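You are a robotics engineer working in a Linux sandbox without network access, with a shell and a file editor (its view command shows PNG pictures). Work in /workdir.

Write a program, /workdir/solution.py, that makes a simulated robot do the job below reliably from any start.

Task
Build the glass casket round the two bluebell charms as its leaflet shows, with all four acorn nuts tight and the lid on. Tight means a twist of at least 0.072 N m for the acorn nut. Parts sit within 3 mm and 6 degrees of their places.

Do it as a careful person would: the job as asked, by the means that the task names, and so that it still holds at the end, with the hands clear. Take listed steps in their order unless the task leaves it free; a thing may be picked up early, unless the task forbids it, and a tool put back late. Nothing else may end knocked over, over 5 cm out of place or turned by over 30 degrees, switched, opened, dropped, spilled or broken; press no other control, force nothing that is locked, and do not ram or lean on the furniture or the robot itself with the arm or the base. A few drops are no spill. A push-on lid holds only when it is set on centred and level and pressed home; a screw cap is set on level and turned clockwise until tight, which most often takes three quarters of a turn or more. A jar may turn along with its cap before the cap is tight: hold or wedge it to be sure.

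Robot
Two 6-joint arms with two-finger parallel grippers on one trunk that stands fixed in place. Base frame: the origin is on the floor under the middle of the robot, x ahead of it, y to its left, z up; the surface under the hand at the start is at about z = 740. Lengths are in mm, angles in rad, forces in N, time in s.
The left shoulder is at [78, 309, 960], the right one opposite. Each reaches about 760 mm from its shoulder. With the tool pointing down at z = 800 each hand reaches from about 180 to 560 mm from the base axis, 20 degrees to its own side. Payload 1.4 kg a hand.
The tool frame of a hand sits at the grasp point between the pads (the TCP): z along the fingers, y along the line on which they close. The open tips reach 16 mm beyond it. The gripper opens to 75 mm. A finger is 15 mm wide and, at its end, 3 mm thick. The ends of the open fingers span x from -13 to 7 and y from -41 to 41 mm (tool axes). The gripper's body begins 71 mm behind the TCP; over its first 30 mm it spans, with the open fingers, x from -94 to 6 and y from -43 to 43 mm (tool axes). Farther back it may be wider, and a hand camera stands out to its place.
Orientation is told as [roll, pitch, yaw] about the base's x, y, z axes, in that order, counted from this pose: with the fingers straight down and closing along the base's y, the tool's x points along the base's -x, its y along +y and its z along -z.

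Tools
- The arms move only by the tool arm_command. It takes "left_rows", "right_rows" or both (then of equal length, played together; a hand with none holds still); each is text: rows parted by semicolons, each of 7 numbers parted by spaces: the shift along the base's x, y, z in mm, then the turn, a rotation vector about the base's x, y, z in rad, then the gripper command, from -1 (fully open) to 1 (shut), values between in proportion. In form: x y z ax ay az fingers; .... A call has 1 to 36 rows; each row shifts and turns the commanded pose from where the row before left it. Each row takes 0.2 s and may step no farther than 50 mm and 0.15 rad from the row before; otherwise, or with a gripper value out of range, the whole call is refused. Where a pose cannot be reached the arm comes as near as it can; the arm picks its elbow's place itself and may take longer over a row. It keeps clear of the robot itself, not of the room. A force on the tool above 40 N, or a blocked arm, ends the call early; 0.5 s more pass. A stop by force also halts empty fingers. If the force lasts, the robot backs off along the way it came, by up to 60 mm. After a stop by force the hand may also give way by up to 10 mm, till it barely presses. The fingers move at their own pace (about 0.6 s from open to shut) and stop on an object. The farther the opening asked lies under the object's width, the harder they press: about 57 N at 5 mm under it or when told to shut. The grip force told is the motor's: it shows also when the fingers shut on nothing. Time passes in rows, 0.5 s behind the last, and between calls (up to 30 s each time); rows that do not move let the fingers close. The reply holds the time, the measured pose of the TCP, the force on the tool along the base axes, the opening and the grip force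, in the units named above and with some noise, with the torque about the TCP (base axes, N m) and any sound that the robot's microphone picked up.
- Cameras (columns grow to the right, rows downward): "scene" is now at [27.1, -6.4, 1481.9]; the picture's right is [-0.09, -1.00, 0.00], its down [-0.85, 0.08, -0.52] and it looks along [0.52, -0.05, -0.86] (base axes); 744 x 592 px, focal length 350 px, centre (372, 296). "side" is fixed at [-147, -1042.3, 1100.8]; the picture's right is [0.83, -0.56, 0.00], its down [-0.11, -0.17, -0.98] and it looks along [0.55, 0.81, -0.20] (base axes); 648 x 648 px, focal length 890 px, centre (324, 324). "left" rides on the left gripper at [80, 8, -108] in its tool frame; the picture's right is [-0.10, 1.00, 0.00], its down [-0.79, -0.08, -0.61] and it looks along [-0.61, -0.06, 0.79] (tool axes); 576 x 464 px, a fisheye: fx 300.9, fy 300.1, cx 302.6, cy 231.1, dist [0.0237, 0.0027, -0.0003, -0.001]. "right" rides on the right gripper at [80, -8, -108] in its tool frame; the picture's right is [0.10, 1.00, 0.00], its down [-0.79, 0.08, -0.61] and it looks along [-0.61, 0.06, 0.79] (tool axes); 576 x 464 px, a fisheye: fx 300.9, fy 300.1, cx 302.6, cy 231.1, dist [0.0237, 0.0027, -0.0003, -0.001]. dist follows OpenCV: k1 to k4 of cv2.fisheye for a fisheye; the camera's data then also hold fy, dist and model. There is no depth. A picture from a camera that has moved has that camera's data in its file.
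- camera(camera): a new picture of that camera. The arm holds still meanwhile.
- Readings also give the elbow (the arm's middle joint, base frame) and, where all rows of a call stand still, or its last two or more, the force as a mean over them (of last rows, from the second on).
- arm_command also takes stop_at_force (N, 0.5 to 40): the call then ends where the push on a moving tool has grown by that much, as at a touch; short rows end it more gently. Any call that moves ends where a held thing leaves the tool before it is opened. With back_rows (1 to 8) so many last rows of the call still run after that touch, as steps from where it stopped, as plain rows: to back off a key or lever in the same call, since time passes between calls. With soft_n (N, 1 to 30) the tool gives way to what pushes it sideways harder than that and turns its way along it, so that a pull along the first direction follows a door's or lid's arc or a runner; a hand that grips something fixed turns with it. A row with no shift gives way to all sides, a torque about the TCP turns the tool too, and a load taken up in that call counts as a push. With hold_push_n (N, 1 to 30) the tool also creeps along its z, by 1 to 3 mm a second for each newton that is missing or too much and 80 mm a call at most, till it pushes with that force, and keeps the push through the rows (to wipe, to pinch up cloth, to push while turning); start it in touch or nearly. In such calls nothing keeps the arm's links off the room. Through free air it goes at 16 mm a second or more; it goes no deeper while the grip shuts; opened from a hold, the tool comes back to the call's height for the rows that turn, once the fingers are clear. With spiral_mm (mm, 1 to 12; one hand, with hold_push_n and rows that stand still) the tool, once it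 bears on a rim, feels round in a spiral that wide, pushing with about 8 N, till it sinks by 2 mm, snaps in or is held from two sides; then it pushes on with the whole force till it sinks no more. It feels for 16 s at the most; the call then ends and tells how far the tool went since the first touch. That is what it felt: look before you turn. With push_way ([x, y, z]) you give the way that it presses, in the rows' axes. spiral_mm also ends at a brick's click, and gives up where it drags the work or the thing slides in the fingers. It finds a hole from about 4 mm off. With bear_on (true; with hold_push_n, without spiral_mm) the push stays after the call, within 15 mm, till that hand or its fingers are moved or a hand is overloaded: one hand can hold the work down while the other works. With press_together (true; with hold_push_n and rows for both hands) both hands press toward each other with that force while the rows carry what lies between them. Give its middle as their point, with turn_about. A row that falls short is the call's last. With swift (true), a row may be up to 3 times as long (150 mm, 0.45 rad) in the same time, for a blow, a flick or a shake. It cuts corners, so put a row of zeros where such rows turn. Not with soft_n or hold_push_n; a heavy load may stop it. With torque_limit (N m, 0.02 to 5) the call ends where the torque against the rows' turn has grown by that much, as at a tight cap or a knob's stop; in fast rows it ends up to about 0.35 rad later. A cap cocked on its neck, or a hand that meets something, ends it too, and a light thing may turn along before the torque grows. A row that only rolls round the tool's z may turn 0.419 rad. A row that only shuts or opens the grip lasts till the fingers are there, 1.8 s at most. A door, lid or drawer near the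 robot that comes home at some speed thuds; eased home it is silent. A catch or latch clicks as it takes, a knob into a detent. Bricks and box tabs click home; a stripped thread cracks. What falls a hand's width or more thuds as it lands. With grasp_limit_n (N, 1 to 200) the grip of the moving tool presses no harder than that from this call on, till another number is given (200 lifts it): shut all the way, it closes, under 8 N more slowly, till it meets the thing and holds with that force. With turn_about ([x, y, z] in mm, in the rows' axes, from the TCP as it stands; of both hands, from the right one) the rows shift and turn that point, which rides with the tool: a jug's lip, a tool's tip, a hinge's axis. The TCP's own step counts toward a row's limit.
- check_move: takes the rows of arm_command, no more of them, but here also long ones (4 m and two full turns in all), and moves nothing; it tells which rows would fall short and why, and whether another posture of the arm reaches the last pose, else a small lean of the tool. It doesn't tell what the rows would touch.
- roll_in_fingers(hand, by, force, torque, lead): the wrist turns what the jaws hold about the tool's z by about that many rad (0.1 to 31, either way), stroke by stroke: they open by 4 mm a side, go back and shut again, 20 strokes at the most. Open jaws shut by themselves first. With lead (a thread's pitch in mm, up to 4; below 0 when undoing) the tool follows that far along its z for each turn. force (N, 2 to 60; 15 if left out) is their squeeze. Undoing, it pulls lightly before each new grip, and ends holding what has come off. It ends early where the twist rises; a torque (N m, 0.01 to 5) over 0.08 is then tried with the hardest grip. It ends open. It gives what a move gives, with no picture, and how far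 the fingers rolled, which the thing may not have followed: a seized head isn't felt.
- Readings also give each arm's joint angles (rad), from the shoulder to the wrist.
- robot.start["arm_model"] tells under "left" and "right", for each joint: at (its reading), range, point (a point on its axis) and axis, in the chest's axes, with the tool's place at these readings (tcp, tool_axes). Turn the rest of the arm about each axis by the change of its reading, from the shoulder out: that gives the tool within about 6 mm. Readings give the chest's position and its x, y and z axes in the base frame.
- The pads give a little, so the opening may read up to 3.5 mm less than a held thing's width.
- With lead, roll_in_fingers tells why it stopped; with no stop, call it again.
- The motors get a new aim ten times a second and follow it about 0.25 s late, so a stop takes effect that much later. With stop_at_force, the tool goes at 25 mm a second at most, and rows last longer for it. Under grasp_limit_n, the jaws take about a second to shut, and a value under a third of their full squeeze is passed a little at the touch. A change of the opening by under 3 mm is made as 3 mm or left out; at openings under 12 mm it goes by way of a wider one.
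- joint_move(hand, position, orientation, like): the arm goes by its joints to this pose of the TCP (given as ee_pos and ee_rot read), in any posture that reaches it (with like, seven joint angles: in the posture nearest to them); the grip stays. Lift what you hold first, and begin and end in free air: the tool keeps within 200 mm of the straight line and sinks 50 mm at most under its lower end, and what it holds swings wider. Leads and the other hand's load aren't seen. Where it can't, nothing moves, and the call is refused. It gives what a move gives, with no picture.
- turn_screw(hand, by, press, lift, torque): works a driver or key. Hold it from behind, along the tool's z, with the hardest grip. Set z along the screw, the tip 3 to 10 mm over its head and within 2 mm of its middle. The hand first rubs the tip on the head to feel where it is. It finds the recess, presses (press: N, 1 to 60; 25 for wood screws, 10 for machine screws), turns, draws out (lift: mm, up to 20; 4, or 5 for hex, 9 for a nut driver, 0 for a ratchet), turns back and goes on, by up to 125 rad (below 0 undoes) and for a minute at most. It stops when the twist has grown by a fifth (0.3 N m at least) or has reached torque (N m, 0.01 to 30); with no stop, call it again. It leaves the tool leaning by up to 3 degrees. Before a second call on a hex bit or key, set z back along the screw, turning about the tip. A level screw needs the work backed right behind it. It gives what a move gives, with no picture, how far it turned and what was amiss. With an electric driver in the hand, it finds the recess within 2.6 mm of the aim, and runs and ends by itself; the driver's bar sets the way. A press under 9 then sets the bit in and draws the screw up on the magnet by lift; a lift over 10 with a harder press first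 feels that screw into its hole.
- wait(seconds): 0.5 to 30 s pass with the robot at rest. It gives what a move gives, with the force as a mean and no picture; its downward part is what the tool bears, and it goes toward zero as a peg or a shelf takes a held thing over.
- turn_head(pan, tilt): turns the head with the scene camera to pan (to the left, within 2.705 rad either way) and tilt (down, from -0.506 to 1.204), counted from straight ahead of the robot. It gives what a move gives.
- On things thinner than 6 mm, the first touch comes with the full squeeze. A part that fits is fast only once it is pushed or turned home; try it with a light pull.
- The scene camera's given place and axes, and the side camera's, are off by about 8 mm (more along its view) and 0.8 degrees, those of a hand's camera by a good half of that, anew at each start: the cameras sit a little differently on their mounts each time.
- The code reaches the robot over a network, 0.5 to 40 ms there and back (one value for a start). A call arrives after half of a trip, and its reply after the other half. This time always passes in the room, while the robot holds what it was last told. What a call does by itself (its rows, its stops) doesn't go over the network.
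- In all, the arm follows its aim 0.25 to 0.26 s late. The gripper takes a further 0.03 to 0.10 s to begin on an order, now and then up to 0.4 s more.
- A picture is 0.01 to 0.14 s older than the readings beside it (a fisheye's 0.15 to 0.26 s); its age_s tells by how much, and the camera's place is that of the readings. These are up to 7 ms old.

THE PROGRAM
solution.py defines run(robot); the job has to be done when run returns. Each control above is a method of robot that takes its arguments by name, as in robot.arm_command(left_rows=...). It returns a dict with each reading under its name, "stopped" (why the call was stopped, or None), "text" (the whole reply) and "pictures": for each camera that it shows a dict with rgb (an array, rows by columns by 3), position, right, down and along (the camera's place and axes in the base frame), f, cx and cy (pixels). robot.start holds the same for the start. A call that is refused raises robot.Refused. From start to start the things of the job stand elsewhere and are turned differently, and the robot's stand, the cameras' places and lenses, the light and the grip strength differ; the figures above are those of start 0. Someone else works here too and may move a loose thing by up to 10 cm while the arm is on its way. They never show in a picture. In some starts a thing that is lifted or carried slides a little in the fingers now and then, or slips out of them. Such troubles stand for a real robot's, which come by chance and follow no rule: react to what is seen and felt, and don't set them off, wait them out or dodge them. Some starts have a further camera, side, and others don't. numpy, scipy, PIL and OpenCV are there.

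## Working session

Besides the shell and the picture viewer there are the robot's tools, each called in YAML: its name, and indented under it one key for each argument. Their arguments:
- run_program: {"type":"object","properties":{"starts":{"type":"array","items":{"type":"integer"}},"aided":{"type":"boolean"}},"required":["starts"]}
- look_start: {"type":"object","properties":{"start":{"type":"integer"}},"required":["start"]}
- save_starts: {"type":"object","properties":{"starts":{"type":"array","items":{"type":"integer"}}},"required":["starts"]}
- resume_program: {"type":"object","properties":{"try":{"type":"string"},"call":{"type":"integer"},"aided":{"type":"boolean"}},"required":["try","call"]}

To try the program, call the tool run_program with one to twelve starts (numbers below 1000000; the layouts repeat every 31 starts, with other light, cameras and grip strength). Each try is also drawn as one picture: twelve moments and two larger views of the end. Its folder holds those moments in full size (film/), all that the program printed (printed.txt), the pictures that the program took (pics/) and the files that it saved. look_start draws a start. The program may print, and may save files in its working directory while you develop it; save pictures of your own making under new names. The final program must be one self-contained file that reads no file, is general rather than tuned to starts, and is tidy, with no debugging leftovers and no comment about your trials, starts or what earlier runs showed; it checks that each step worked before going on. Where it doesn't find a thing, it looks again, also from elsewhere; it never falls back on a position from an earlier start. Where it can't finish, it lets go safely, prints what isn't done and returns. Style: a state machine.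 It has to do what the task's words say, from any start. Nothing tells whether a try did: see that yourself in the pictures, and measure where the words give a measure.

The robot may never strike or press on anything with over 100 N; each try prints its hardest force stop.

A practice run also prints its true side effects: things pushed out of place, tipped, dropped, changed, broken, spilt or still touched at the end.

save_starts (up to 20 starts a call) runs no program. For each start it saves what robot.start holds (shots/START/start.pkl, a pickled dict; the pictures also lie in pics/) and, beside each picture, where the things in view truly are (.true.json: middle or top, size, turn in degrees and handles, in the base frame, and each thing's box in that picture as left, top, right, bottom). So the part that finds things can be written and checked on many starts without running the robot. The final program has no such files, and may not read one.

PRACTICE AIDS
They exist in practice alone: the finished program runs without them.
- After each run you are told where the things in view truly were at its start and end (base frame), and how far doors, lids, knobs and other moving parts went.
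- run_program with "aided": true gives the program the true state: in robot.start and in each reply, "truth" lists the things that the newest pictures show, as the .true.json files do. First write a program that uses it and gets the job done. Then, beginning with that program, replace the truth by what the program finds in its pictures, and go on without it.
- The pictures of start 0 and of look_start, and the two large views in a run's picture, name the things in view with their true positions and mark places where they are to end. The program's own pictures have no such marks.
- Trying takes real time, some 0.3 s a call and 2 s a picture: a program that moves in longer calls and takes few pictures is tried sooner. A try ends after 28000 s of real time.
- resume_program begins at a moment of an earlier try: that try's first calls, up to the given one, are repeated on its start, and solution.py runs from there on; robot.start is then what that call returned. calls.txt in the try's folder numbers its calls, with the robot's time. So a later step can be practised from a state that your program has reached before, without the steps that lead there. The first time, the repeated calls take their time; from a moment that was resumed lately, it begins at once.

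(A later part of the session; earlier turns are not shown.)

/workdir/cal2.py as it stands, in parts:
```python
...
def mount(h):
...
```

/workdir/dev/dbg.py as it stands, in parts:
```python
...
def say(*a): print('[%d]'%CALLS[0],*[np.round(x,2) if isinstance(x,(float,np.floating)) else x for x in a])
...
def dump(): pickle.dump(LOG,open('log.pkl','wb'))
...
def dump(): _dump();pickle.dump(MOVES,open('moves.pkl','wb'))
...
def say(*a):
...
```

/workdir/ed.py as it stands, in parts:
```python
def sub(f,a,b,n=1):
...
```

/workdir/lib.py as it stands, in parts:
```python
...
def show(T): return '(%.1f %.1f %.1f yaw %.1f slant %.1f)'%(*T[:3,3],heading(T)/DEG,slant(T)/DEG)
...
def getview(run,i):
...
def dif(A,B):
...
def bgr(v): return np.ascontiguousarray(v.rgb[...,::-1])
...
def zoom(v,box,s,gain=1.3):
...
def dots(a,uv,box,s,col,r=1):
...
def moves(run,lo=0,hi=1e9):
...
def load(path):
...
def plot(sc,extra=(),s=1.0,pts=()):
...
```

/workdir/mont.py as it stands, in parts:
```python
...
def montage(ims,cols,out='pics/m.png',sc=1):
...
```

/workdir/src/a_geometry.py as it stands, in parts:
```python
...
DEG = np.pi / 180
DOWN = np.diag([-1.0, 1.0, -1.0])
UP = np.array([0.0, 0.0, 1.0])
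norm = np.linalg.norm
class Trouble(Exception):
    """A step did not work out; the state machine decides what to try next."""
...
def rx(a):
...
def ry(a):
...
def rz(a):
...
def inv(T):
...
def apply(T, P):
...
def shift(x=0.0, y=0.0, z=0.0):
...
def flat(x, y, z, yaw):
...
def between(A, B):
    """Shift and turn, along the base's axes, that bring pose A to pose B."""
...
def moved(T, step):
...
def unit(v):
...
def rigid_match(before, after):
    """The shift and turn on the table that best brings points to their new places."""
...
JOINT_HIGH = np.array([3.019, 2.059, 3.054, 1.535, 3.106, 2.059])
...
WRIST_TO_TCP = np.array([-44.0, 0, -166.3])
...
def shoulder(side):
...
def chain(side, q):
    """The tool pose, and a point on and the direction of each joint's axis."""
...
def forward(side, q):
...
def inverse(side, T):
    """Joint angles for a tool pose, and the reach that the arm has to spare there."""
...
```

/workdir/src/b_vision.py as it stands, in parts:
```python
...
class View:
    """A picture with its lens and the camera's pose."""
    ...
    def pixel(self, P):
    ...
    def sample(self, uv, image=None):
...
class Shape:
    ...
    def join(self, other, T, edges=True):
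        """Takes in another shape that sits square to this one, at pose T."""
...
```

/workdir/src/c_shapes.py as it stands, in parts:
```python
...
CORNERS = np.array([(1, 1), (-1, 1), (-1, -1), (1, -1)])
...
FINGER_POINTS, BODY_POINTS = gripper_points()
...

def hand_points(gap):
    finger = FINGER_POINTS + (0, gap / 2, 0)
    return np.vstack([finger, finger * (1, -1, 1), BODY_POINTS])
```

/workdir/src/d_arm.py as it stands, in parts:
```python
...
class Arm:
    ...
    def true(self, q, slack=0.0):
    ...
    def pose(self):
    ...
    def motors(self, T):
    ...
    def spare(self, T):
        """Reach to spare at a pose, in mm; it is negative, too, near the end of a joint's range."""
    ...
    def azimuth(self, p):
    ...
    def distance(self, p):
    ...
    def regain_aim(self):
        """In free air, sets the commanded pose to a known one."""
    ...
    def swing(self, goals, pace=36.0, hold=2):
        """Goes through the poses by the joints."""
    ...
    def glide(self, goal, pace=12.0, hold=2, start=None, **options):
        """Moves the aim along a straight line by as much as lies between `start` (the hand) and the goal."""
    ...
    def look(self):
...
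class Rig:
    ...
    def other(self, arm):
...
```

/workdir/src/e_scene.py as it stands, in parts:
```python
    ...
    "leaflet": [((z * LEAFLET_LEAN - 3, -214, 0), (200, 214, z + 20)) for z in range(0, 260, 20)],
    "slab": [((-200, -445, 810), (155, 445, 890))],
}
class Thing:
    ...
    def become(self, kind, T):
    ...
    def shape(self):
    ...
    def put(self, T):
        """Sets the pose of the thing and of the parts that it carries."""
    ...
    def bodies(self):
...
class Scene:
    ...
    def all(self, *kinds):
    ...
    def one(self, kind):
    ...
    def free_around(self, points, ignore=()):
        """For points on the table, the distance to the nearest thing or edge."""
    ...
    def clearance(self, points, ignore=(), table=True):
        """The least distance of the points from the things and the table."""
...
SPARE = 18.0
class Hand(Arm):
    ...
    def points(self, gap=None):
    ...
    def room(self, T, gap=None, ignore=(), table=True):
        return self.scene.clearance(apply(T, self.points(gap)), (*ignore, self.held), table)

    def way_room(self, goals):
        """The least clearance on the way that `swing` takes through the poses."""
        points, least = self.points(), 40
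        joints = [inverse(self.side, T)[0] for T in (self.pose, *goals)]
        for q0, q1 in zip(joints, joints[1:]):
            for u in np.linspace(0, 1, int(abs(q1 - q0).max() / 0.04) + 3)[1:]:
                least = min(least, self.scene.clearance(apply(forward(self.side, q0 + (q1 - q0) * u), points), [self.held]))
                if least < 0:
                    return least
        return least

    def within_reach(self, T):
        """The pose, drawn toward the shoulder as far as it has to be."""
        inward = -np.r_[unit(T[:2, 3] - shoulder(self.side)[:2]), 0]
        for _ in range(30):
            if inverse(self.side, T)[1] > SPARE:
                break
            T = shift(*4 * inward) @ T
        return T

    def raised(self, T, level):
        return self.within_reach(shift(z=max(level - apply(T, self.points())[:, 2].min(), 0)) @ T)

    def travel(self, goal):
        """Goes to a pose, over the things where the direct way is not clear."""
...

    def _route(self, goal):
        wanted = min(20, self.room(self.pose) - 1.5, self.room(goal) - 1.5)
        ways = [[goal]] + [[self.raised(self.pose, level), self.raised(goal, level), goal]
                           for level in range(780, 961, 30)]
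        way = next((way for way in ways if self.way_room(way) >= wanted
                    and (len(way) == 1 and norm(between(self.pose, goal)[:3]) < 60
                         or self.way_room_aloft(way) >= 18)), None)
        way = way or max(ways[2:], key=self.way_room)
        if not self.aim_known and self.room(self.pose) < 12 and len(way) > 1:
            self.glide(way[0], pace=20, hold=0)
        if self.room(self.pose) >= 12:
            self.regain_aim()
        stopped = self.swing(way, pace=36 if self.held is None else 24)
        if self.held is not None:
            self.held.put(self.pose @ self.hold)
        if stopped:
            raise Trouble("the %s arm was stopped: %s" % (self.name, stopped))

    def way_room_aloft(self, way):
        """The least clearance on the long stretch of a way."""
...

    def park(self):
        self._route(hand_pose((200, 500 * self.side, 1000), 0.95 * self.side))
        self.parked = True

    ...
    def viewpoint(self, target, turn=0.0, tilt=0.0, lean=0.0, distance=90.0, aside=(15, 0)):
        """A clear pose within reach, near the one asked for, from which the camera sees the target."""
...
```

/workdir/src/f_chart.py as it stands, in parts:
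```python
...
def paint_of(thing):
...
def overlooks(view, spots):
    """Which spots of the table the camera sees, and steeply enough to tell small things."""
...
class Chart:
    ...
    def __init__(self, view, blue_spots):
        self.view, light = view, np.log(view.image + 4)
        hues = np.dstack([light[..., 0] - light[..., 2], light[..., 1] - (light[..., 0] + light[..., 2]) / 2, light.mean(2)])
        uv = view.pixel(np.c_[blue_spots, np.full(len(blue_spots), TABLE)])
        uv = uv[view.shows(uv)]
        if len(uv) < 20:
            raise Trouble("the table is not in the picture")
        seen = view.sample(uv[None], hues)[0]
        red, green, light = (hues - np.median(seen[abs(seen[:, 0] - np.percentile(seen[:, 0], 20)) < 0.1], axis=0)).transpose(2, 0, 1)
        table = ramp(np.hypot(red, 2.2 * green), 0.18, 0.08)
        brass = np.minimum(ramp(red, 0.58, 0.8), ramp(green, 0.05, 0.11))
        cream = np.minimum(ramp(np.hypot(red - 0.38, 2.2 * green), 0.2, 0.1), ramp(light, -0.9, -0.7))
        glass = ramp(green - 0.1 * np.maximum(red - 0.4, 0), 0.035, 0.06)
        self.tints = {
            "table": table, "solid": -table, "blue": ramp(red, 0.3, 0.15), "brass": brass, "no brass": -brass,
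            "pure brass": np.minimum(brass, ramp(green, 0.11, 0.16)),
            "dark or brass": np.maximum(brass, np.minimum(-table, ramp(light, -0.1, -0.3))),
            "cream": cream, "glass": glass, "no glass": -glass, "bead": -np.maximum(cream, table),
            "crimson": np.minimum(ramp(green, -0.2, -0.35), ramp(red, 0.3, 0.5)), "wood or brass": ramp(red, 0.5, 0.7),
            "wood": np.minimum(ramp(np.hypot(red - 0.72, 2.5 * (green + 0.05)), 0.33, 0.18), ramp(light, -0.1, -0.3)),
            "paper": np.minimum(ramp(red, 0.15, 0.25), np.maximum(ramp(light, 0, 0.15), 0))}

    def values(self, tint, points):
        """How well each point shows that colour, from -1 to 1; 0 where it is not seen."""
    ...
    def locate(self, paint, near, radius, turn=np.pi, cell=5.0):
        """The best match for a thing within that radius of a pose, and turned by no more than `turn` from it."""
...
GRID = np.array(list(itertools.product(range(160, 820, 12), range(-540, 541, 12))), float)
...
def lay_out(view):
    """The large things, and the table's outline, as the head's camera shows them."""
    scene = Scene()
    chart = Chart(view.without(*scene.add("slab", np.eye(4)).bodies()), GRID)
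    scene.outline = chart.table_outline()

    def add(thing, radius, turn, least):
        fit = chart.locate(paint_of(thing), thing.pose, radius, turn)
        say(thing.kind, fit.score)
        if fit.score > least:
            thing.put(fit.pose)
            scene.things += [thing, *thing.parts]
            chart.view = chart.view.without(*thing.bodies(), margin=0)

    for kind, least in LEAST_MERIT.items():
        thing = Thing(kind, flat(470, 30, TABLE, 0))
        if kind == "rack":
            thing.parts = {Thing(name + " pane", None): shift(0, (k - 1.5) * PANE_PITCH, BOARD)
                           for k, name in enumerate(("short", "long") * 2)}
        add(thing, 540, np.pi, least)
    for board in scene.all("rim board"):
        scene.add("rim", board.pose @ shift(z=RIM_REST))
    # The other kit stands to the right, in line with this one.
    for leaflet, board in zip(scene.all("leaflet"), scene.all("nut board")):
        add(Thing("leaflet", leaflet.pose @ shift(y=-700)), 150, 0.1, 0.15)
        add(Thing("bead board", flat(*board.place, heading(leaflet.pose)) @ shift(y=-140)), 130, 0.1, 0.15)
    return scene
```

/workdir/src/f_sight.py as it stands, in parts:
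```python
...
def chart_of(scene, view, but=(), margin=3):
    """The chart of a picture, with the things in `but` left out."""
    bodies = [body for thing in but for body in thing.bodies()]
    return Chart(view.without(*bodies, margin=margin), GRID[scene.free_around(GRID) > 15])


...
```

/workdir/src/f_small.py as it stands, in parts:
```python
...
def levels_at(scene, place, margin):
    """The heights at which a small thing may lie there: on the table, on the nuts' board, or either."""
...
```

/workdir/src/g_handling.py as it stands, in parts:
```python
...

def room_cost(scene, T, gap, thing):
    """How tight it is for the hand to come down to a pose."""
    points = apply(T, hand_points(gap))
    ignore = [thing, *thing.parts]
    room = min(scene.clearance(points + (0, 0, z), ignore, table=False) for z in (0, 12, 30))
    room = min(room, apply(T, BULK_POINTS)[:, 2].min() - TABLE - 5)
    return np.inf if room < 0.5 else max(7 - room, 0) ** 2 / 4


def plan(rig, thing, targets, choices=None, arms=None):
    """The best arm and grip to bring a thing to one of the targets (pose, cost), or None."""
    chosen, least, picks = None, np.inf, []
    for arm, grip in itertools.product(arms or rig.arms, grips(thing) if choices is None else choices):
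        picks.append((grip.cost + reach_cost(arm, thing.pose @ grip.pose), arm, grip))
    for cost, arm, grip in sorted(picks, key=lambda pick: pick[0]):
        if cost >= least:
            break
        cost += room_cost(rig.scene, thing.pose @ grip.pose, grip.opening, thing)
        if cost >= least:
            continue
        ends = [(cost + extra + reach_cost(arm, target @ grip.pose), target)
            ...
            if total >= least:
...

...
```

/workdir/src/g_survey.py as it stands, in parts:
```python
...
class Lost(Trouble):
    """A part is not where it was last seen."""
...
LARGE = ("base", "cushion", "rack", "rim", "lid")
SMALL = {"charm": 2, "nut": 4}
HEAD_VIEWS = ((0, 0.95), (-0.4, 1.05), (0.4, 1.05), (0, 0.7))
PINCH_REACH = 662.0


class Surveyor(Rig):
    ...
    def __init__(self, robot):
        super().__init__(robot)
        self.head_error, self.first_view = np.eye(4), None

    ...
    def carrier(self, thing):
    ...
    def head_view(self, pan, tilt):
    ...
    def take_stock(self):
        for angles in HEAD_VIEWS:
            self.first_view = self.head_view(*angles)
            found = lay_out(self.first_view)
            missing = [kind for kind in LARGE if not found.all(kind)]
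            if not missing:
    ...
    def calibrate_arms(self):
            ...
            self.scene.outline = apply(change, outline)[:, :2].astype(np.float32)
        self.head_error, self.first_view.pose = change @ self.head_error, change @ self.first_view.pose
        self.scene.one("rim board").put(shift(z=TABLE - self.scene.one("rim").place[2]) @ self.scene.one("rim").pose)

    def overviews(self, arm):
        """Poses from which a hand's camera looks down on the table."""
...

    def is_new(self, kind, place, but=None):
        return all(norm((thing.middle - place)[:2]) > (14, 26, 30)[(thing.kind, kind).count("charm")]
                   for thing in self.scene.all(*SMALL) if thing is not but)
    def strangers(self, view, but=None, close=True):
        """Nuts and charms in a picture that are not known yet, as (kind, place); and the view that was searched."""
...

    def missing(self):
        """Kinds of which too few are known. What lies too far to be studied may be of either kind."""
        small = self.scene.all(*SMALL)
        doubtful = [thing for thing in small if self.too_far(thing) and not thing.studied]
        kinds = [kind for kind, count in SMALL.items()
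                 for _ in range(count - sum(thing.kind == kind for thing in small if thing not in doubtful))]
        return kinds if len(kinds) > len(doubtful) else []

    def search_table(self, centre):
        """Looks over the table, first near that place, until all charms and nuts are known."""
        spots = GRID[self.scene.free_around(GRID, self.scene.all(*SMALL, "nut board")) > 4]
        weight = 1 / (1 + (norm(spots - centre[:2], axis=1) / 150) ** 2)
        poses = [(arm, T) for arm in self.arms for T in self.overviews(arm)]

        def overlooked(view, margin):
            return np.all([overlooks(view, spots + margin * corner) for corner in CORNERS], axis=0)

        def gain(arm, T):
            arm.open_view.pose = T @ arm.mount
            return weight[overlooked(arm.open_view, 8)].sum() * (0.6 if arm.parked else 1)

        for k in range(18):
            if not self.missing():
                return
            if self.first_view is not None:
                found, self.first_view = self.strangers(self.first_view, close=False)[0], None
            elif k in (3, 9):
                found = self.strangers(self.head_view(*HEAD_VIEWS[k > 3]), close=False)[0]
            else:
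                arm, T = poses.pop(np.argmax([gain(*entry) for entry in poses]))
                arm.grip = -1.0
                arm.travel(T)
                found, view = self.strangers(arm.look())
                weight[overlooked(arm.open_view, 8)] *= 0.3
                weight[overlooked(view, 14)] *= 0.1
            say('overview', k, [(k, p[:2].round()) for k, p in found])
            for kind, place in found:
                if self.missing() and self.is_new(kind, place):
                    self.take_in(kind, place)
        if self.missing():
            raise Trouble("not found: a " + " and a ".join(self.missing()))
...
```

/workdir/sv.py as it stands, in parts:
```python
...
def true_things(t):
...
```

View /workdir/pics/m.png

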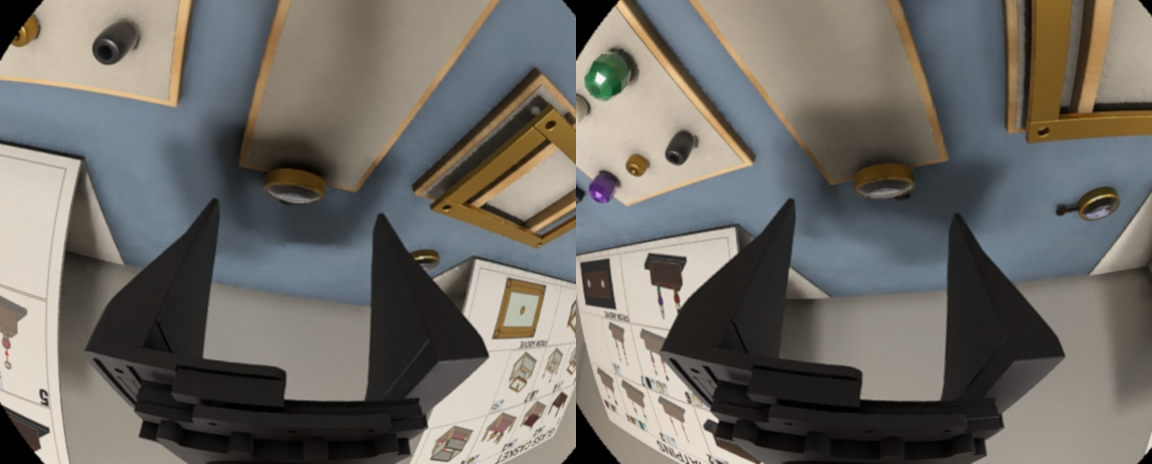

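```bash
cd /workdir; tail -8 runs/030_start53/detail.txt | cut -c1-200; python3 -c "
from lib import *
moves('030_start53',48,70)
M=pickle.load(open('runs/030_start53/moves.pkl','rb'))
for m in M[-2:]: print(m['q0'],m['q'],m['qa'])
w=load('030_start53/ck_survey.pkl')
a=plot(w.scene,s=.6,pts=[m['pose'][:2,3] for m in M[-2:]])
f=sorted(glob.glob('runs/030_start53/film/*'));print(f[-3:])
b=cv2.imread(f[-1]);montage([a,cv2.resize(b,None,fx=480/b.shape[0],fy=480/b.shape[0])],2)
"; tail -3 runs/030_start53/calls.txt | cut -c1-200; cat lst.py
```

```text
[45]    study charm 0.17 (654.2 -43.4 746.6 yaw 61.4 slant 13.8) [('nut', array([ 540., -103.]))]
[47]    study charm 0.11 (648.8 -74.9 746.6 yaw 3.9 slant 23.8) [('nut', array([ 539., -103.]))]
[49]    study charm 0.63 (340.6 -239.2 748.1 yaw 109.3 slant 0.0) [('charm', array([ 342., -237.]))]
[51]    study charm 0.54 (340.8 -240.2 748.2 yaw 109.5 slant 0.0) [('charm', array([ 344., -242.]))]
[53]    study nut 1.46 (510.3 -389.8 746.4 yaw 27.0 slant 90.0) [('nut', array([ 514., -388.]))]
[54] STOP arm_command stopped in row 29 (right hand): the arm was blocked; the commanded pose is now the measured one
[54] CHECKPOINT survey
[54] 1 1
48 r K 16 2 [ 342.4 -236.5  810. ] lag [ 0.8 -0.1  3. ] F [-1.   0.2  0.5] 75.1 
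50 r K 16 2 [ 340.8 -238.8  806.8] lag [ 0.1 -0.2 -0.4] F [ 1.8 -0.5 -1.2] 75.1 
52 r K 14 2 [ 502.6 -383.2  802.6] lag [-0.9 -0.6  1.7] F [-1.   1.1 -0.2] 75.1 
54 r ? 31 2 [ 514.4 -382.4  861.4] lag [0. 0. 0.] F [-6.4  0.6 -0.4] 75.1 
[0.1  0.4  2.09 0.66 1.55 0.82] [-0.18  0.82  1.38  0.79  1.43 -0.65] [-0.18  0.83  1.36  0.79  1.42 -0.65]
[-0.18  0.82  1.38  0.79  1.43 -0.65] [-0.26  0.96  0.89  1.28  1.55  0.87] [-0.26  0.96  0.89  1.28  1.55  0.87]
['runs/030_start53/film/09_104s.png', 'runs/030_start53/film/10_112s.png', 'runs/030_start53/film/11_120s.png']
52 112.4 s arm_command
53 112.5 s camera
54 119.8 s arm_command
import json,glob,sys,pickle,numpy as np
for s in range(31):
    seen={}
    for f in sorted(glob.glob(f'shots/{s}/pics/*.true.json')):
        for t in json.load(open(f))['things']:
            seen[(t['name'],tuple(t['centre']))]=t
    out=[]
    for k,t in sorted(seen.items()):
        n={'acorn nut':'N','bluebell charm':'C','casket base':'B','casket lid':'L','casket rim':'R','long pane':'LP','short pane':'SP','velvet cushion':'V','acorn board':'AB','fluted bead':None,'rim board':None}.get(t['name'],t['name'])
        if n is None: continue
        c=t['centre']
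        if n in('N','C'): out.append(f"{n}({c[0]:.0f},{c[1]:.0f},{c[2]:.0f} t{t['tilt']})")
        elif n in ('LP','SP'): out.append(f"{n}({c[0]:.0f},{c[1]:.0f})")
        else: out.append(f"{n}({c[0]:.0f},{c[1]:.0f} y{t['yaw']:.0f})")
    print(s,' '.join(out))
```

View /workdir/pics/m.png

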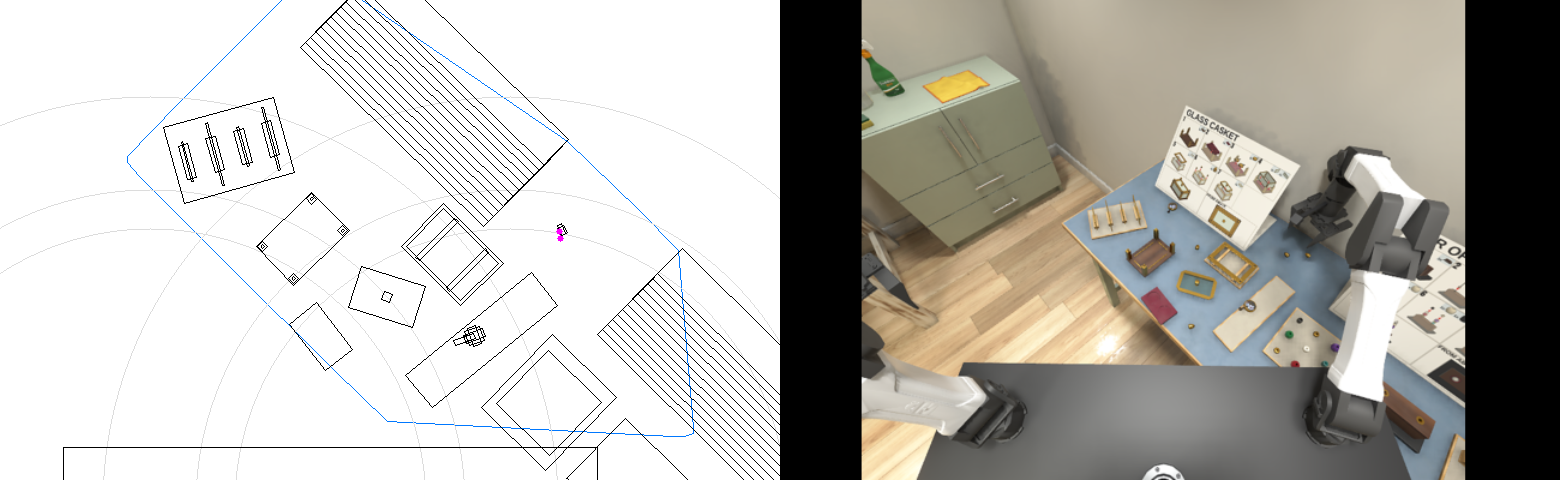

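```bash
cd /workdir; head -9 runs/030_start53/detail.txt | tr '\n' ' '; python3 -c "
from lib import *
w=load('030_start53/ck_survey.pkl');a=w.right
M=pickle.load(open('runs/030_start53/moves.pkl','rb'))
T=M[-1]['pose'];print(show(T@pose(DOWN)))
G=a.viewpoint(w.scene.all('nut')[0].middle,-.9,distance=55,aside=(0,0));print(show(G@pose(DOWN)),a.room(G),a.spare(G))
for t in w.scene.things:
    d=t.distance(apply(G,a.points())).min()
    if d<90: print(t.kind,d)
v=getview('030_start53',53);im=bgr(v)
for L in w.scene.all('leaflet'):
    P=np.array([(z*.6,y,z) for z in range(0,258,8) for y in(-212,212)]+[(0,y,0) for y in range(-212,212,10)])
    dots(im,v.pixel(apply(L.pose,P)),np.zeros(4),1,(0,0,255),1.5)
b=cv2.imread('runs/030_start53/film/11_120s.png');print(b.shape)
montage([im,cv2.resize(b[150:450,380:740],None,fx=1.55,fy=1.55)],2)
"
```

```text
[6] cushion 0.77 [6] rim board 1.0 [6] lid 0.98 [6] base 0.9 [6] rack 0.52 [6] nut board 0.96 [6] leaflet 0.89 [6] leaflet 0.35 [6] bead board 0.57 (514.4 -382.4 861.4 yaw -61.8 slant 0.5)
(516.5 -386.6 801.4 yaw -62.3 slant 0.0) 35.49681549500161 35.78368606458156
nut board 79.590880556458
leaflet 35.49681549500161
leaflet 74.13598499716676
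nut 44.84114629410176
(400, 640, 3)
```

View /workdir/pics/m.png

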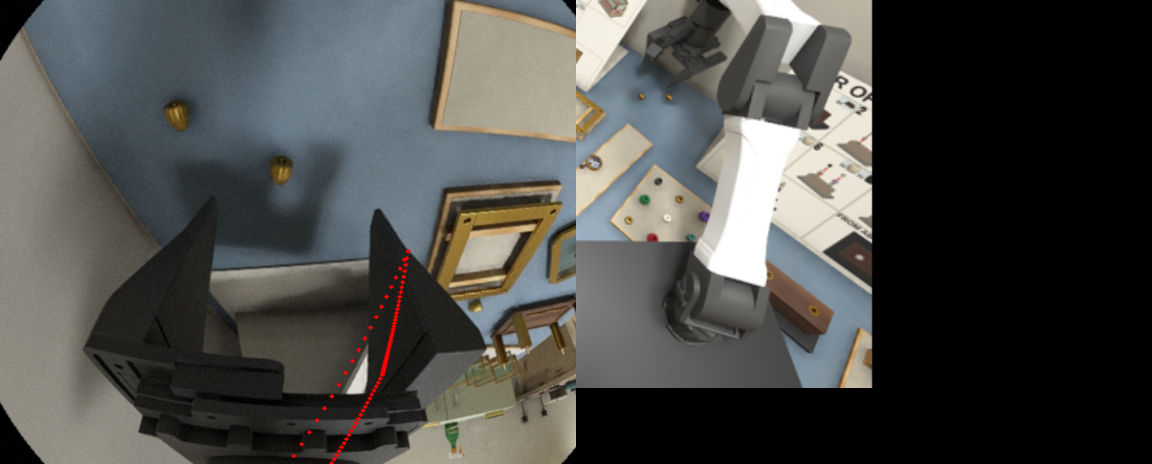

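```bash
cd /workdir; ls runs/030_start53 runs/030_start53/film; cat runs/030_start53/printed.txt | tail -5 | cut -c1-400; python3 -c "
from lib import *
for d in sorted(glob.glob('runs/030_start*')):
    w=load(d[5:]+'/ck_survey.pkl');L=w.scene.all('leaflet')
    o=np.c_[w.scene.outline,0*w.scene.outline[:,0]];p=apply(inv(L[0].pose),o)
    sm=[apply(inv(L[0].pose),t.middle)[0] for t in w.scene.all('nut','charm')]
    print(d[5:],show(L[0].pose),len(L),'far edge',p[:,0].max().round(),'near',p[:,0].min().round(),'smalls',np.round(max(sm)))
"
```

```text
runs/030_start53:
calls.txt
ck_survey.pkl
detail.txt
film
film.png
log.pkl
moves.pkl
pics
printed.txt
solution.py
truth.pkl

runs/030_start53/film:
00_0s.png
01_11s.png
02_11s.png
03_24s.png
04_39s.png
05_47s.png
06_62s.png
07_70s.png
08_87s.png
09_104s.png
10_112s.png
11_120s.png
    ~~~~~~~~~~~^^^^^^
  File "solution.py", line 1124, in _route
    raise Trouble("the %s arm was stopped: %s" % (self.name, stopped))
<run_path>.Trouble: the right arm was stopped: stopped in row 29 (right hand): the arm was blocked; the commanded pose is now the measured one

030_start32 (666.9 119.3 740.0 yaw -1.9 slant 0.0) 2 far edge 198.0 near -361.0 smalls 106.0
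030_start35 (705.2 88.5 740.0 yaw 1.3 slant 0.0) 2 far edge 193.0 near -370.0 smalls 65.0
030_start36 (607.5 -202.1 740.0 yaw -44.3 slant 0.0) 2 far edge 182.0 near -364.0 smalls 129.0
030_start41 (676.0 32.6 740.0 yaw -1.9 slant 0.0) 2 far edge 221.0 near -408.0 smalls 71.0
030_start43 (653.3 121.2 740.0 yaw -0.6 slant 0.0) 2 far edge 183.0 near -357.0 smalls 76.0
030_start46 (667.1 -4.7 740.0 yaw -1.5 slant 0.0) 2 far edge 194.0 near -365.0 smalls 84.0
030_start47 (660.0 82.2 740.0 yaw -1.2 slant 0.0) 2 far edge 196.0 near -359.0 smalls 88.0
030_start48 (656.8 118.4 740.0 yaw 2.0 slant 0.0) 2 far edge 191.0 near -371.0 smalls 29.0
030_start50 (609.8 160.2 740.0 yaw -2.3 slant 0.0) 2 far edge 189.0 near -364.0 smalls 101.0
030_start53 (674.4 -104.5 740.0 yaw -44.4 slant 0.0) 2 far edge 198.0 near -348.0 smalls 84.0
030_start56 (677.9 15.6 740.0 yaw -2.1 slant 0.0) 2 far edge 204.0 near -367.0 smalls 105.0
030_start57 (676.1 89.9 740.0 yaw 0.1 slant 0.0) 2 far edge 197.0 near -374.0 smalls 109.0
```

```bash
cd /workdir; python3 -c "
from lib import *
a=cv2.imread('runs/030_start53/film.png');print(a.shape);h=a.shape[0];cv2.imwrite('pics/m.png',cv2.resize(a[int(h*.6):],None,fx=.9,fy=.9,interpolation=cv2.INTER_AREA))"
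```

```text
(1000, 1280, 3)
```

View /workdir/pics/m.png

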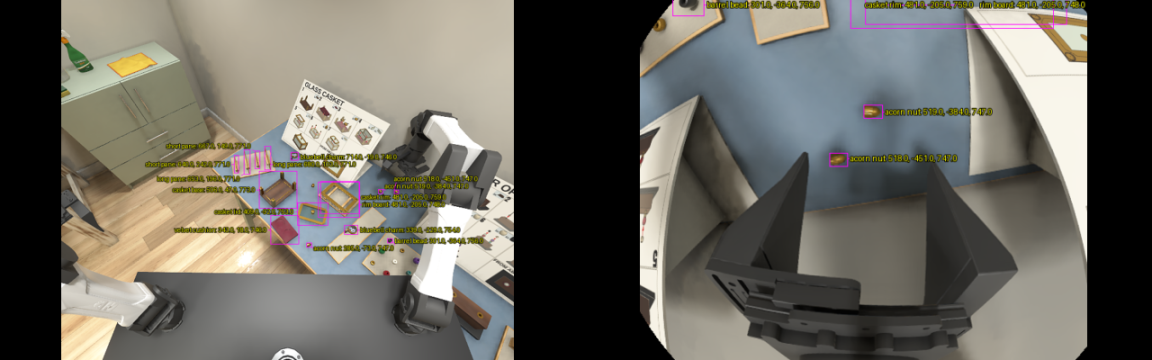

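```bash
cd /workdir; python3 -c "
from lib import *
w=load('030_start53/ck_survey.pkl');a=w.right
M=pickle.load(open('runs/030_start53/moves.pkl','rb'))
G=a.viewpoint(w.scene.all('nut')[0].middle,-.9,distance=55,aside=(0,0))
a.q=M[-2]['q']
for lv in range(780,961,30):
    way=[a.raised(a.pose,lv),a.raised(G,lv),G];print(lv,a.way_room(way),a.way_room_aloft(way),[round(a.spare(T)) for T in way],a.motors(way[1]))
print(a.room(a.pose),a.room(G),a.way_room([G]),a.errors[:6]/DEG)
"
```

```text
780 5.742781395223777 5.742781395223777 [81, 36, 36] [-0.27  1.03  0.99  1.11  1.55  0.87]
810 6.8400824624182235 6.8400824624182235 [76, 31, 36] [-0.27  1.01  0.94  1.19  1.55  0.87]
840 8.435324342779605 8.435324342779605 [67, 24, 36] [-0.27  0.99  0.85  1.29  1.55  0.87]
870 14.05144591500595 14.05144591500595 [57, 18, 36] [-0.27  0.97  0.78  1.39  1.55  0.87]
900 24.60543918581482 26.84092662710508 [45, 18, 36] [-0.27  0.9   0.78  1.45  1.55  0.87]
930 24.240829876817564 40 [31, -38, 36] [-0.27  0.82  0.81  1.51  1.55  0.86]
960 23.919209350358013 40 [20, -111, 36] [-0.27  0.76  0.8   1.58  1.55  0.86]
23.525144336011756 35.49681549500161 5.742781395223777 [ 0.41 -0.02  0.13  0.22  0.98 -2.19]
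```

```bash
cd /workdir; python3 -c "
from lib import *
j=json.load(open('start0/pics/000_side.json'));v=View({**j,'rgb':np.ascontiguousarray(cv2.imread('shots/0/pics/000_side.png')[...,::-1])})
T=pose(rz(-.002)@ry(-.005)@rx(.007)@DOWN,(321.9,-228.6,1030.7));q=inverse(-1,T)[0];_,P,A=chain(-1,q)
uv=v.pixel(P);c=uv[4];box=np.array([c[0]-200,c[1]-130,c[0]+130,c[1]+170]);s=2.4
a=zoom(v,box,s,1.6);dots(a,uv,box,s,(0,0,255),4);dots(a,v.pixel(apply(T,BODY_POINTS)),box,s,(0,255,0),1.5)
dots(a,v.pixel(P[4]+np.outer(np.arange(-80,81,20),A[4])),box,s,(255,0,0),2.5);print(norm(P[4]-v.pose[:3,3])/890/s)
cv2.imwrite('pics/m.png',a)"
```

```text
0.4518653932038521
```

View /workdir/pics/m.png

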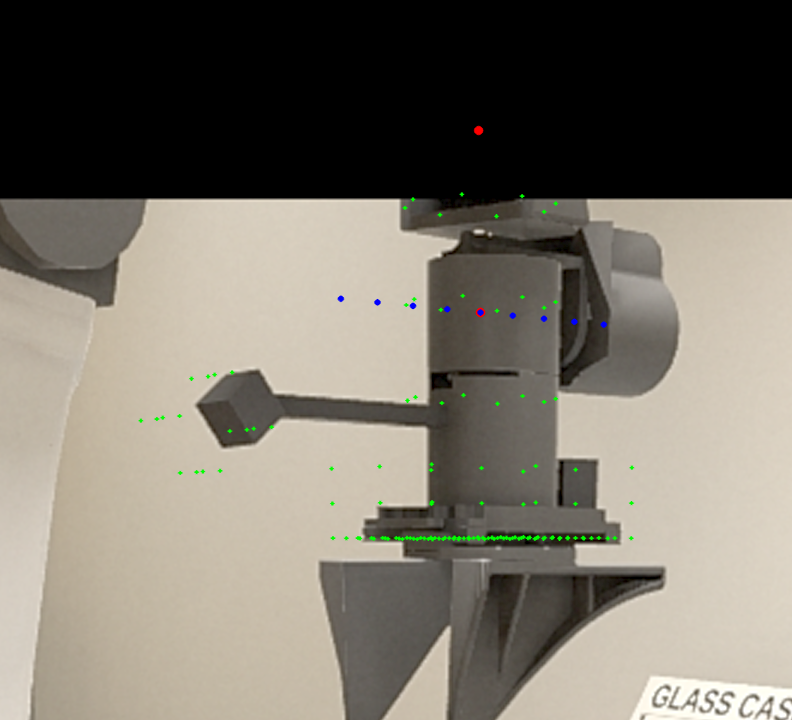

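```bash
cd /workdir
cat > /tmp/p.py <<'E'
from ed import sub
sub('src/c_shapes.py','''def hand_points(gap):''','''WRIST_POINTS = np.array(list(itertools.product((60, 100), (-30, 30), (-30, 45))) + list(itertools.product((-40, 40), (-40, 40), (45, 110))))


def placed(side, T, points):
    """Points of the hand at pose T, and those of the wrist's motors behind it."""
    wrist = apply(T, WRIST_TO_TCP)
    across = unit(np.cross(UP, wrist - shoulder(side)))
    outward = unit(np.cross(T[:3, 2], across))
    return np.vstack([apply(T, points), wrist + WRIST_POINTS @ (outward, across, np.cross(outward, across))])


def hand_points(gap):''')
sub('src/e_scene.py','''    "slab": [''','''    "wall": [((15, -900, 0), (300, 900, 900))],
    "slab": [''')
sub('src/e_scene.py','''        return self.scene.clearance(apply(T, self.points(gap)), (*ignore, self.held), table)

    def way_room(self, goals):
        """The least clearance on the way that `swing` takes through the poses."""
        points, least = self.points(), 40
        joints = [inverse(self.side, T)[0] for T in (self.pose, *goals)]
        for q0, q1 in zip(joints, joints[1:]):
            for u in np.linspace(0, 1, int(abs(q1 - q0).max() / 0.04) + 3)[1:]:
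                least = min(least, self.scene.clearance(apply(forward(self.side, q0 + (q1 - q0) * u), points), [self.held]))
                if least < 0:
                    return least
        return least
''','''        return self.scene.clearance(placed(self.side, T, self.points(gap)), (*ignore, self.held), table)

    def way_room(self, poses):
        """The least clearance on the way that `swing` takes through the poses."""
        points, least = self.points(), 40
        joints = [inverse(self.side, T)[0] for T in poses]
        for q0, q1 in zip(joints, joints[1:]):
            for u in np.linspace(0, 1, int(abs(q1 - q0).max() / 0.04) + 3):
                T = forward(self.side, q0 + (q1 - q0) * u)
                least = min(least, self.scene.clearance(placed(self.side, T, points), [self.held]))
                if least < 0:
                    return least
        return least
''')
sub('src/e_scene.py','''            if inverse(self.side, T)[1] > SPARE:
                break''','''            q, spare = inverse(self.side, T)
            if spare > SPARE and q[3] < JOINT_HIGH[3] - 0.08:
                break''')
s=open('src/e_scene.py').read()
i=s.index('    def _route(self, goal):');j=s.index('    def park(self):')
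s=s[:i]+'''    def way_to(self, goal):
        start = self.pose
        if norm(between(start, goal)[:3]) < 60 and self.way_room([start, goal]) >= min(20, self.room(start), self.room(goal)) - 1.5:
            return [goal]
        ways = []
        for level, inward in [(level, 0) for level in range(750, 961, 30)] + [(870, 80), (930, 80), (900, 160)]:
            aloft = [self.raised(T, level, inward) for T in (start, goal)]
            lack = max(20 - self.way_room(aloft), *(min(20, self.room(T)) - 1.5 - self.way_room([T, high])
                                                    for T, high in zip((start, goal), aloft)))
            ways.append((lack, aloft + [goal]))
            if lack <= 0:
                break
        return min(ways[::-1], key=lambda way: way[0])[1]

    def _route(self, goal):
        way = self.way_to(goal)
        if not self.aim_known and self.room(self.pose) < 12 and len(way) > 1:
            self.glide(way[0], pace=20, hold=0)
        if self.room(self.pose) >= 12:
            self.regain_aim()
        stopped = self.swing([T for T in way if T is goal or norm(between(self.pose, T)) > 3], pace=36 if self.held is None else 24)
        if self.held is not None:
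            self.held.put(self.pose @ self.hold)
        if stopped:
            raise Trouble("the %s arm was stopped: %s" % (self.name, stopped))

'''+s[j:]
s=s.replace('''    def raised(self, T, level):
        return self.within_reach(shift(z=max(level - apply(T, self.points())[:, 2].min(), 0)) @ T)
''','''    def raised(self, T, level, inward):
        rise = max(level - apply(T, self.points())[:, 2].min(), 0)
        back = unit(shoulder(self.side)[:2] - T[:2, 3]) * np.clip(self.distance(T[:3, 3]) - 280, 0, inward)
        return self.within_reach(shift(*back, rise) @ T) if rise or inward else T
''')
s+='''
    def overlook(self, target, turn):
        """A clear pose from which the camera looks down on a small thing, steeply and from near by. With its cost."""
        choices = []
        for pitch, roll, ahead, distance in itertools.product(
                np.arange(-0.3, 1.1, 0.1), np.sign(turn) * np.arange(0.4, 2, 0.3), (-30, 0, 40, 80), (55, 75, 100, 140, 190)):
            R = rz(self.azimuth(target)) @ ry(-pitch) @ rz(roll) @ DOWN
            T = pose(R, target - R @ (ahead, 0, distance))
            line = target - apply(T, self.mount[:3, 3])
            slope = np.arccos(-unit(line)[2])
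            cost = norm(line) + 150 * abs(slope - 0.45) + 20 * abs(roll - turn) + 30 * abs(pitch) + 0.2 * abs(ahead)
            choices.append((cost + 100 * (ahead < 0 and distance < 140), T))
        return next(((cost, T) for cost, T in sorted(choices, key=lambda choice: choice[0])
                     if self.spare(T) > SPARE and self.distance(T[:3, 3]) > 150 and self.room(T, 75) > 20), (np.inf, None))
'''
open('src/e_scene.py','w').write(s)
sub('src/g_handling.py','''def room_cost(scene, T, gap, thing):
    """How tight it is for the hand to come down to a pose."""
    points = apply(T, hand_points(gap))
    ignore = [thing, *thing.parts]
    room = min(scene.clearance(''','''def room_cost(arm, T, gap, thing):
    """How tight it is for the hand to come down to a pose."""
    points = placed(arm.side, T, hand_points(gap))
    ignore = [thing, *thing.parts]
    room = min(arm.scene.clearance(''')
s=open('src/g_handling.py').read().replace('room_cost(rig.scene,','room_cost(arm,');open('src/g_handling.py','w').write(s)
sub('src/f_chart.py','''    # The other kit stands''','''    for leaflet in scene.all("leaflet"):
        depth = apply(inv(leaflet.pose), np.c_[scene.outline, scene.outline[:, 0]])[:, 0].max()
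        scene.add("wall", leaflet.pose @ shift(max(depth, 180)))
    # The other kit stands''')
sub('src/f_chart.py','''        if len(uv) < 20:
            raise Trouble("the table is not in the picture")
        seen = view.sample(uv[None], hues)[0]
''','''        seen = view.sample(uv[None], hues)[0] if len(uv) >= 20 else hues[view.hidden == 0][::20]
''')
sub('src/f_sight.py','''    bodies = [body for thing in but for body in thing.bodies()]''','''    bodies = [body for thing in but if thing.kind != "wall" for body in thing.bodies()]''')

s=open('src/g_survey.py').read()
i=s.index('    def missing(self):')
s=s[:i]+'''    def missing(self):
        return [kind for kind, count in SMALL.items() for _ in range(count - len(self.scene.all(kind)))]

    def search_table(self, centre):
        """Looks over the table, first near that place, until all charms and nuts are known."""
        found, blanks = self.strangers(self.review(), close=False)[0], []
        spots = GRID[self.scene.free_around(GRID, self.scene.all(*SMALL, "nut board")) > 4]
        weight = 1 / (1 + (norm(spots - centre[:2], axis=1) / 150) ** 2)
        poses = [(arm, T) for arm in self.arms if arm.held is None for T in self.overviews(arm)]

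        def overlooked(view, margin):
            return np.all([overlooks(view, spots + margin * corner) for corner in CORNERS], axis=0)

        def gain(arm, T):
            arm.open_view.pose = T @ arm.mount
            return weight[overlooked(arm.open_view, 8)].sum() * (0.6 if arm.parked else 1)

        for k in range(14):
            say('overview', k, [(k, p[:2].round()) for k, p in found])
            for kind, place in found:
                fresh = self.is_new(kind, place) and sum(norm(place - blank) < 20 for blank in blanks) < 2
                if self.missing() and fresh and not self.take_in(kind, place):
                    blanks.append(place)
            if not self.missing():
                return
            if k == 6:
                found = self.strangers(self.review(HEAD_VIEWS[1]), close=False)[0]
                continue
            arm, T = poses.pop(np.argmax([gain(*entry) for entry in poses]))
            arm.grip = -1.0
            arm.travel(T)
            found, view = self.strangers(arm.look())
            weight[overlooked(arm.open_view, 8)] *= 0.3
            weight[overlooked(view, 14)] *= 0.1
        raise Trouble("not found: a " + " and a ".join(self.missing()))

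    def take_in(self, kind, place):
        """Studies what may be a charm or nut, and keeps it if it is one."""
        thing = self.scene.add(kind, flat(*place[:2], levels_at(self.scene, place, 0.1)[-1], 0))
        try:
            self.study(thing, SMALL)
        except Lost:
            self.scene.things.remove(thing)
            return False
        kin = [other for other in self.scene.all(thing.kind) if other is not thing]
        if len(kin) == SMALL[thing.kind]:
            # One too many: one of the others has been moved since it was seen.
            loose = [other for other in kin if self.carrier(other) is None]
            self.scene.things.remove(min(loose or [thing], key=lambda other: norm(other.place - thing.place)))
        return True

    def study(self, thing, kinds=()):
        """Looks at a charm or nut from two sides, to tell how it lies and which of the kinds it is."""
        views, free = [], [arm for arm in self.arms if arm.held is None]
        for turn in (0.7, -0.9):
            _, T, arm = min(((*arm.overlook(thing.middle, turn), arm) for arm in free),
                            key=lambda way: way[0] + 0.1 * way[2].distance(thing.middle) + 1000 * bool(views and way[2] is not views[0].arm))
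            if T is None:
                raise Lost(thing, "cannot be looked at")
            arm.grip = -1.0
            arm.travel(T)
            views.append(arm.look())
            place, spread = thing.middle, 8
            if len(views) == 1 or not thing.studied:
                near = [other for _, other in self.strangers(views[-1], thing)[0] if norm(other - place) < 45]
                place, spread = min(near, key=lambda other: norm(other - thing.middle), default=place), 18
            thing.studied, hope = False, 0
            for kind in kinds or [thing.kind]:
                fit = (fit_nut if kind == "nut" else fit_charm)(views, place, levels_at(self.scene, place, spread + 6), spread)
                say('   study', arm.name[0], kind, fit.score, fit.pose is not None and show(fit.pose), place[:2].round())
                hope = max(hope, fit.score / LEAST_SCORE[kind])
                if fit.score > LEAST_SCORE[kind] and self.is_new(kind, fit.pose[:3, 3], thing, 0.6):
                    thing.become(kind, fit.pose)
                    thing.studied = True
                    break
            if hope < 0.5:
                break
        if not thing.studied:
            raise Lost(thing)
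'''
s=s.replace('''    def is_new(self, kind, place, but=None):
        return all(norm((thing.middle - place)[:2]) > (14, 26, 30)[(thing.kind, kind).count("charm")]''','''    def is_new(self, kind, place, but=None, share=1.0):
        return all(norm((thing.middle - place)[:2]) > share * (14, 26, 30)[(thing.kind, kind).count("charm")]''')
s=s.replace('''PINCH_REACH = 662.0
''','''LEAST_SCORE = {"charm": 0.27, "nut": 0.8}
PINCH_REACH = 662.0
''')
s=s.replace("self.head_error, self.first_view = np.eye(4), None","self.head_error = np.eye(4)")
s=s.replace('''            self.first_view = self.head_view(*angles)
            found = lay_out(self.first_view)
''','''            found = lay_out(self.head_view(*angles))
''')
s=s.replace("self.head_error, self.first_view.pose = change @ self.head_error, change @ self.first_view.pose","self.head_error = change @ self.head_error")
s=s.replace('''    def overviews(self, arm):''','''    def review(self, angles=HEAD_VIEWS[0], radius=150):
        """Finds anew, with the head's camera, the large things that have been moved. Gives the picture."""
        view, held = self.head_view(*angles), [arm.held for arm in self.arms]
        for thing in self.scene.all(*LARGE):
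            if thing in held or self.carrier(thing) is not None:
                continue
            others = [other for other in self.scene.things if other not in (thing, *thing.parts, *self.scene.all("rim board"), *SMALL)
                      and other.kind not in SMALL and not (other.kind == "rim" and thing.kind == "rim board")]
            chart, paint = chart_of(self.scene, view, others, 0), paint_of(thing)
            here, fit = chart.locate(paint, thing.pose, 12, 0.08), chart.locate(paint, thing.pose, radius, np.pi / 2)
            say('   review', thing.kind, here.score, fit.score, dif(thing.pose, fit.pose))
            if fit.score > max(here.score + 0.12, 0.4):
                thing.put(fit.pose)
                thing.anchor = None
        return view

    def overviews(self, arm):''')
s=s.replace('''if other not in (thing, *thing.parts, *self.scene.all("rim board"), *SMALL)
                      and other.kind not in SMALL and not (other.kind == "rim" and thing.kind == "rim board")]''','''if other not in (thing, *thing.parts)
                      and other.kind not in (*SMALL, "rim board")]''')
open('src/g_survey.py','w').write(s)
E
python3 /tmp/p.py 2>&1 || PYTHONPATH=/workdir python3 /tmp/p.py; python3 -c "
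from lib import *
for d in sorted(glob.glob('runs/030_start*')):
    w=load(d[5:]+'/ck_survey.pkl');t=pickle.load(open(d+'/truth.pkl','rb'));L=w.scene.one('leaflet');w.scene.add('wall',L.pose@shift(195))
    out=[];t0=time.time()
    for k in t:
        if k['name'] in('acorn nut','bluebell charm'):
            p=np.array(k['centre'],float)
            for turn in(.7,-.9):
                c,T,a=min(((*a.overlook(p,turn),a) for a in w.arms),key=lambda x:x[0])
                if T is None: out.append('NONE');continue
                l=p-apply(T,a.mount[:3,3])
                if c>215: out.append('%s%d:%d/%d'%(a.name[0],a.distance(p),norm(l),np.arccos(-unit(l)[2])/DEG))
    print(d[14:],round(time.time()-t0,1),' '.join(out))
"
```

```text
32 1.9 r719:201/35 r719:201/41
35 1.7 r735:219/34 r735:208/41
36 2.8 r488:263/26 r488:170/33
41 1.9 r708:239/26 r708:177/35 r699:188/34 r699:177/35
43 1.6 r702:193/34 r702:216/51
46 1.7 r691:243/26 r691:183/35
47 1.7 r693:186/31 r693:259/28
48 1.8 r653:175/30 r653:180/23
50 1.6 r685:220/33 r685:220/28
53 3.2 r627:176/27 r627:176/29 r482:182/46
56 2.5 r707:194/36 r707:182/34
57 2.2 r727:199/36 r727:222/39 r713:222/31 r713:186/43
```

```bash
cd /workdir; cat > layouts.py <<'E'
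from sv import *
import builtins
def say(*a): pass
import lib; lib.say=say
def truth_layout(s):
    seen={}
    for f in sorted(glob.glob(f'/workdir/shots/{s}/pics/*.true.json')):
        for t in json.load(open(f))['things']: seen[(t['name'],tuple(t['centre']))]=t
    return list(seen.values())
def make(s):
    t=truth_layout(s);sc=true_things(t)
    st=pickle.load(open(f'/workdir/shots/{s}/start.pkl','rb'));v=View(st['pictures']['scene'])
    f=lay_out(v)
    both=[k for k in('base','cushion','lid','rim') if f.all(k) and sc.all(k) and norm(f.one(k).place-sc.one(k).place)<40]
    ch=rigid_match(np.array([f.one(k).place for k in both]),np.array([sc.one(k).place for k in both])) if len(both)>1 else np.eye(4)
    out=[(x.kind,x.pose) for x in sc.things]+[(x.kind,ch@x.pose) for x in f.all('leaflet','wall','bead board')]+[('slab',np.eye(4))]
    return out,apply(ch,np.c_[f.outline,0*f.outline[:,0]])[:,:2].astype(np.float32),len(both)
class FakeRobot:
    def __init__(s): s.start=pickle.load(open('/workdir/shots/0/start.pkl','rb'))
_L={}
def layout(s,cls=None):
    if not _L: _L.update(pickle.load(open('/workdir/layouts.pkl','rb')))
    w=(cls or Worker)(FakeRobot());things,w.scene.outline,_=_L[s]
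    for k,T in things:
        if k=='charm': T=T@shift(-9)*1.0
        w.scene.add(k,T.copy())
    R=w.scene.one('rack');R.parts={p:inv(R.pose)@p.pose for p in w.scene.all('long pane','short pane')}
    return w
if __name__=='__main__':
    from multiprocessing import Pool
    r=dict(enumerate(Pool(8).map(make,range(31))));pickle.dump(r,open('/workdir/layouts.pkl','wb'))
    for s,(th,o,n) in r.items():
        ks=[k for k,_ in th];print(s,n,'L',ks.count('leaflet'),'B',ks.count('bead board'),'n',ks.count('nut'),'c',ks.count('charm'),'p',sum('pane' in k for k in ks),end=' | ')
E
nproc; python3 layouts.py; python3 -c "
from layouts import *
ims=[]
for s in (0,1,4,5,6,10,12,17,19,22,26,29):
    a=plot(layout(s).scene,s=.5)[10:390,60:560].copy();cv2.putText(a,str(s),(5,20),0,.6,(0,0,255),2);ims.append(a)
montage(ims,3)
import json;print([ (t['name'],t['centre'],t['yaw'],t['size']) for t in truth_layout(1) if 'charm' in t['name']])"
```

```text
2
0 4 L 2 B 1 n 4 c 2 p 4 | 1 3 L 1 B 0 n 4 c 2 p 4 | 2 3 L 0 B 0 n 4 c 2 p 4 | 3 4 L 2 B 1 n 4 c 2 p 4 | 4 4 L 1 B 0 n 4 c 2 p 4 | 5 4 L 2 B 1 n 4 c 2 p 4 | 6 4 L 2 B 1 n 4 c 2 p 4 | 7 4 L 2 B 1 n 4 c 2 p 4 | 8 4 L 1 B 0 n 4 c 2 p 4 | 9 4 L 2 B 1 n 4 c 2 p 4 | 10 4 L 1 B 0 n 4 c 2 p 4 | 11 4 L 1 B 0 n 4 c 2 p 4 | 12 3 L 1 B 0 n 4 c 2 p 4 | 13 4 L 1 B 0 n 4 c 2 p 4 | 14 3 L 1 B 0 n 4 c 2 p 4 | 15 4 L 0 B 0 n 4 c 2 p 4 | 16 4 L 1 B 0 n 4 c 2 p 4 | 17 3 L 1 B 0 n 4 c 2 p 4 | 18 4 L 2 B 1 n 3 c 2 p 4 | 19 4 L 1 B 0 n 4 c 2 p 4 | 20 4 L 1 B 0 n 4 c 2 p 4 | 21 4 L 2 B 1 n 4 c 2 p 4 | 22 3 L 0 B 0 n 4 c 2 p 4 | 23 4 L 0 B 0 n 4 c 2 p 4 | 24 3 L 1 B 0 n 4 c 2 p 4 | 25 4 L 1 B 1 n 4 c 2 p 4 | 26 4 L 2 B 1 n 4 c 2 p 4 | 27 4 L 1 B 0 n 4 c 2 p 4 | 28 3 L 1 B 1 n 4 c 2 p 4 | 29 4 L 2 B 1 n 4 c 2 p 4 | 30 3 L 0 B 0 n 4 c 2 p 4 | [('bluebell charm',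 [355.0, -48.0, 746.0], 84.0, [34.0, 52.0, 12.0]), ('bluebell charm', [773.0, -202.0, 752.0], 159.0, [34.0, 52.0, 12.0])]
```

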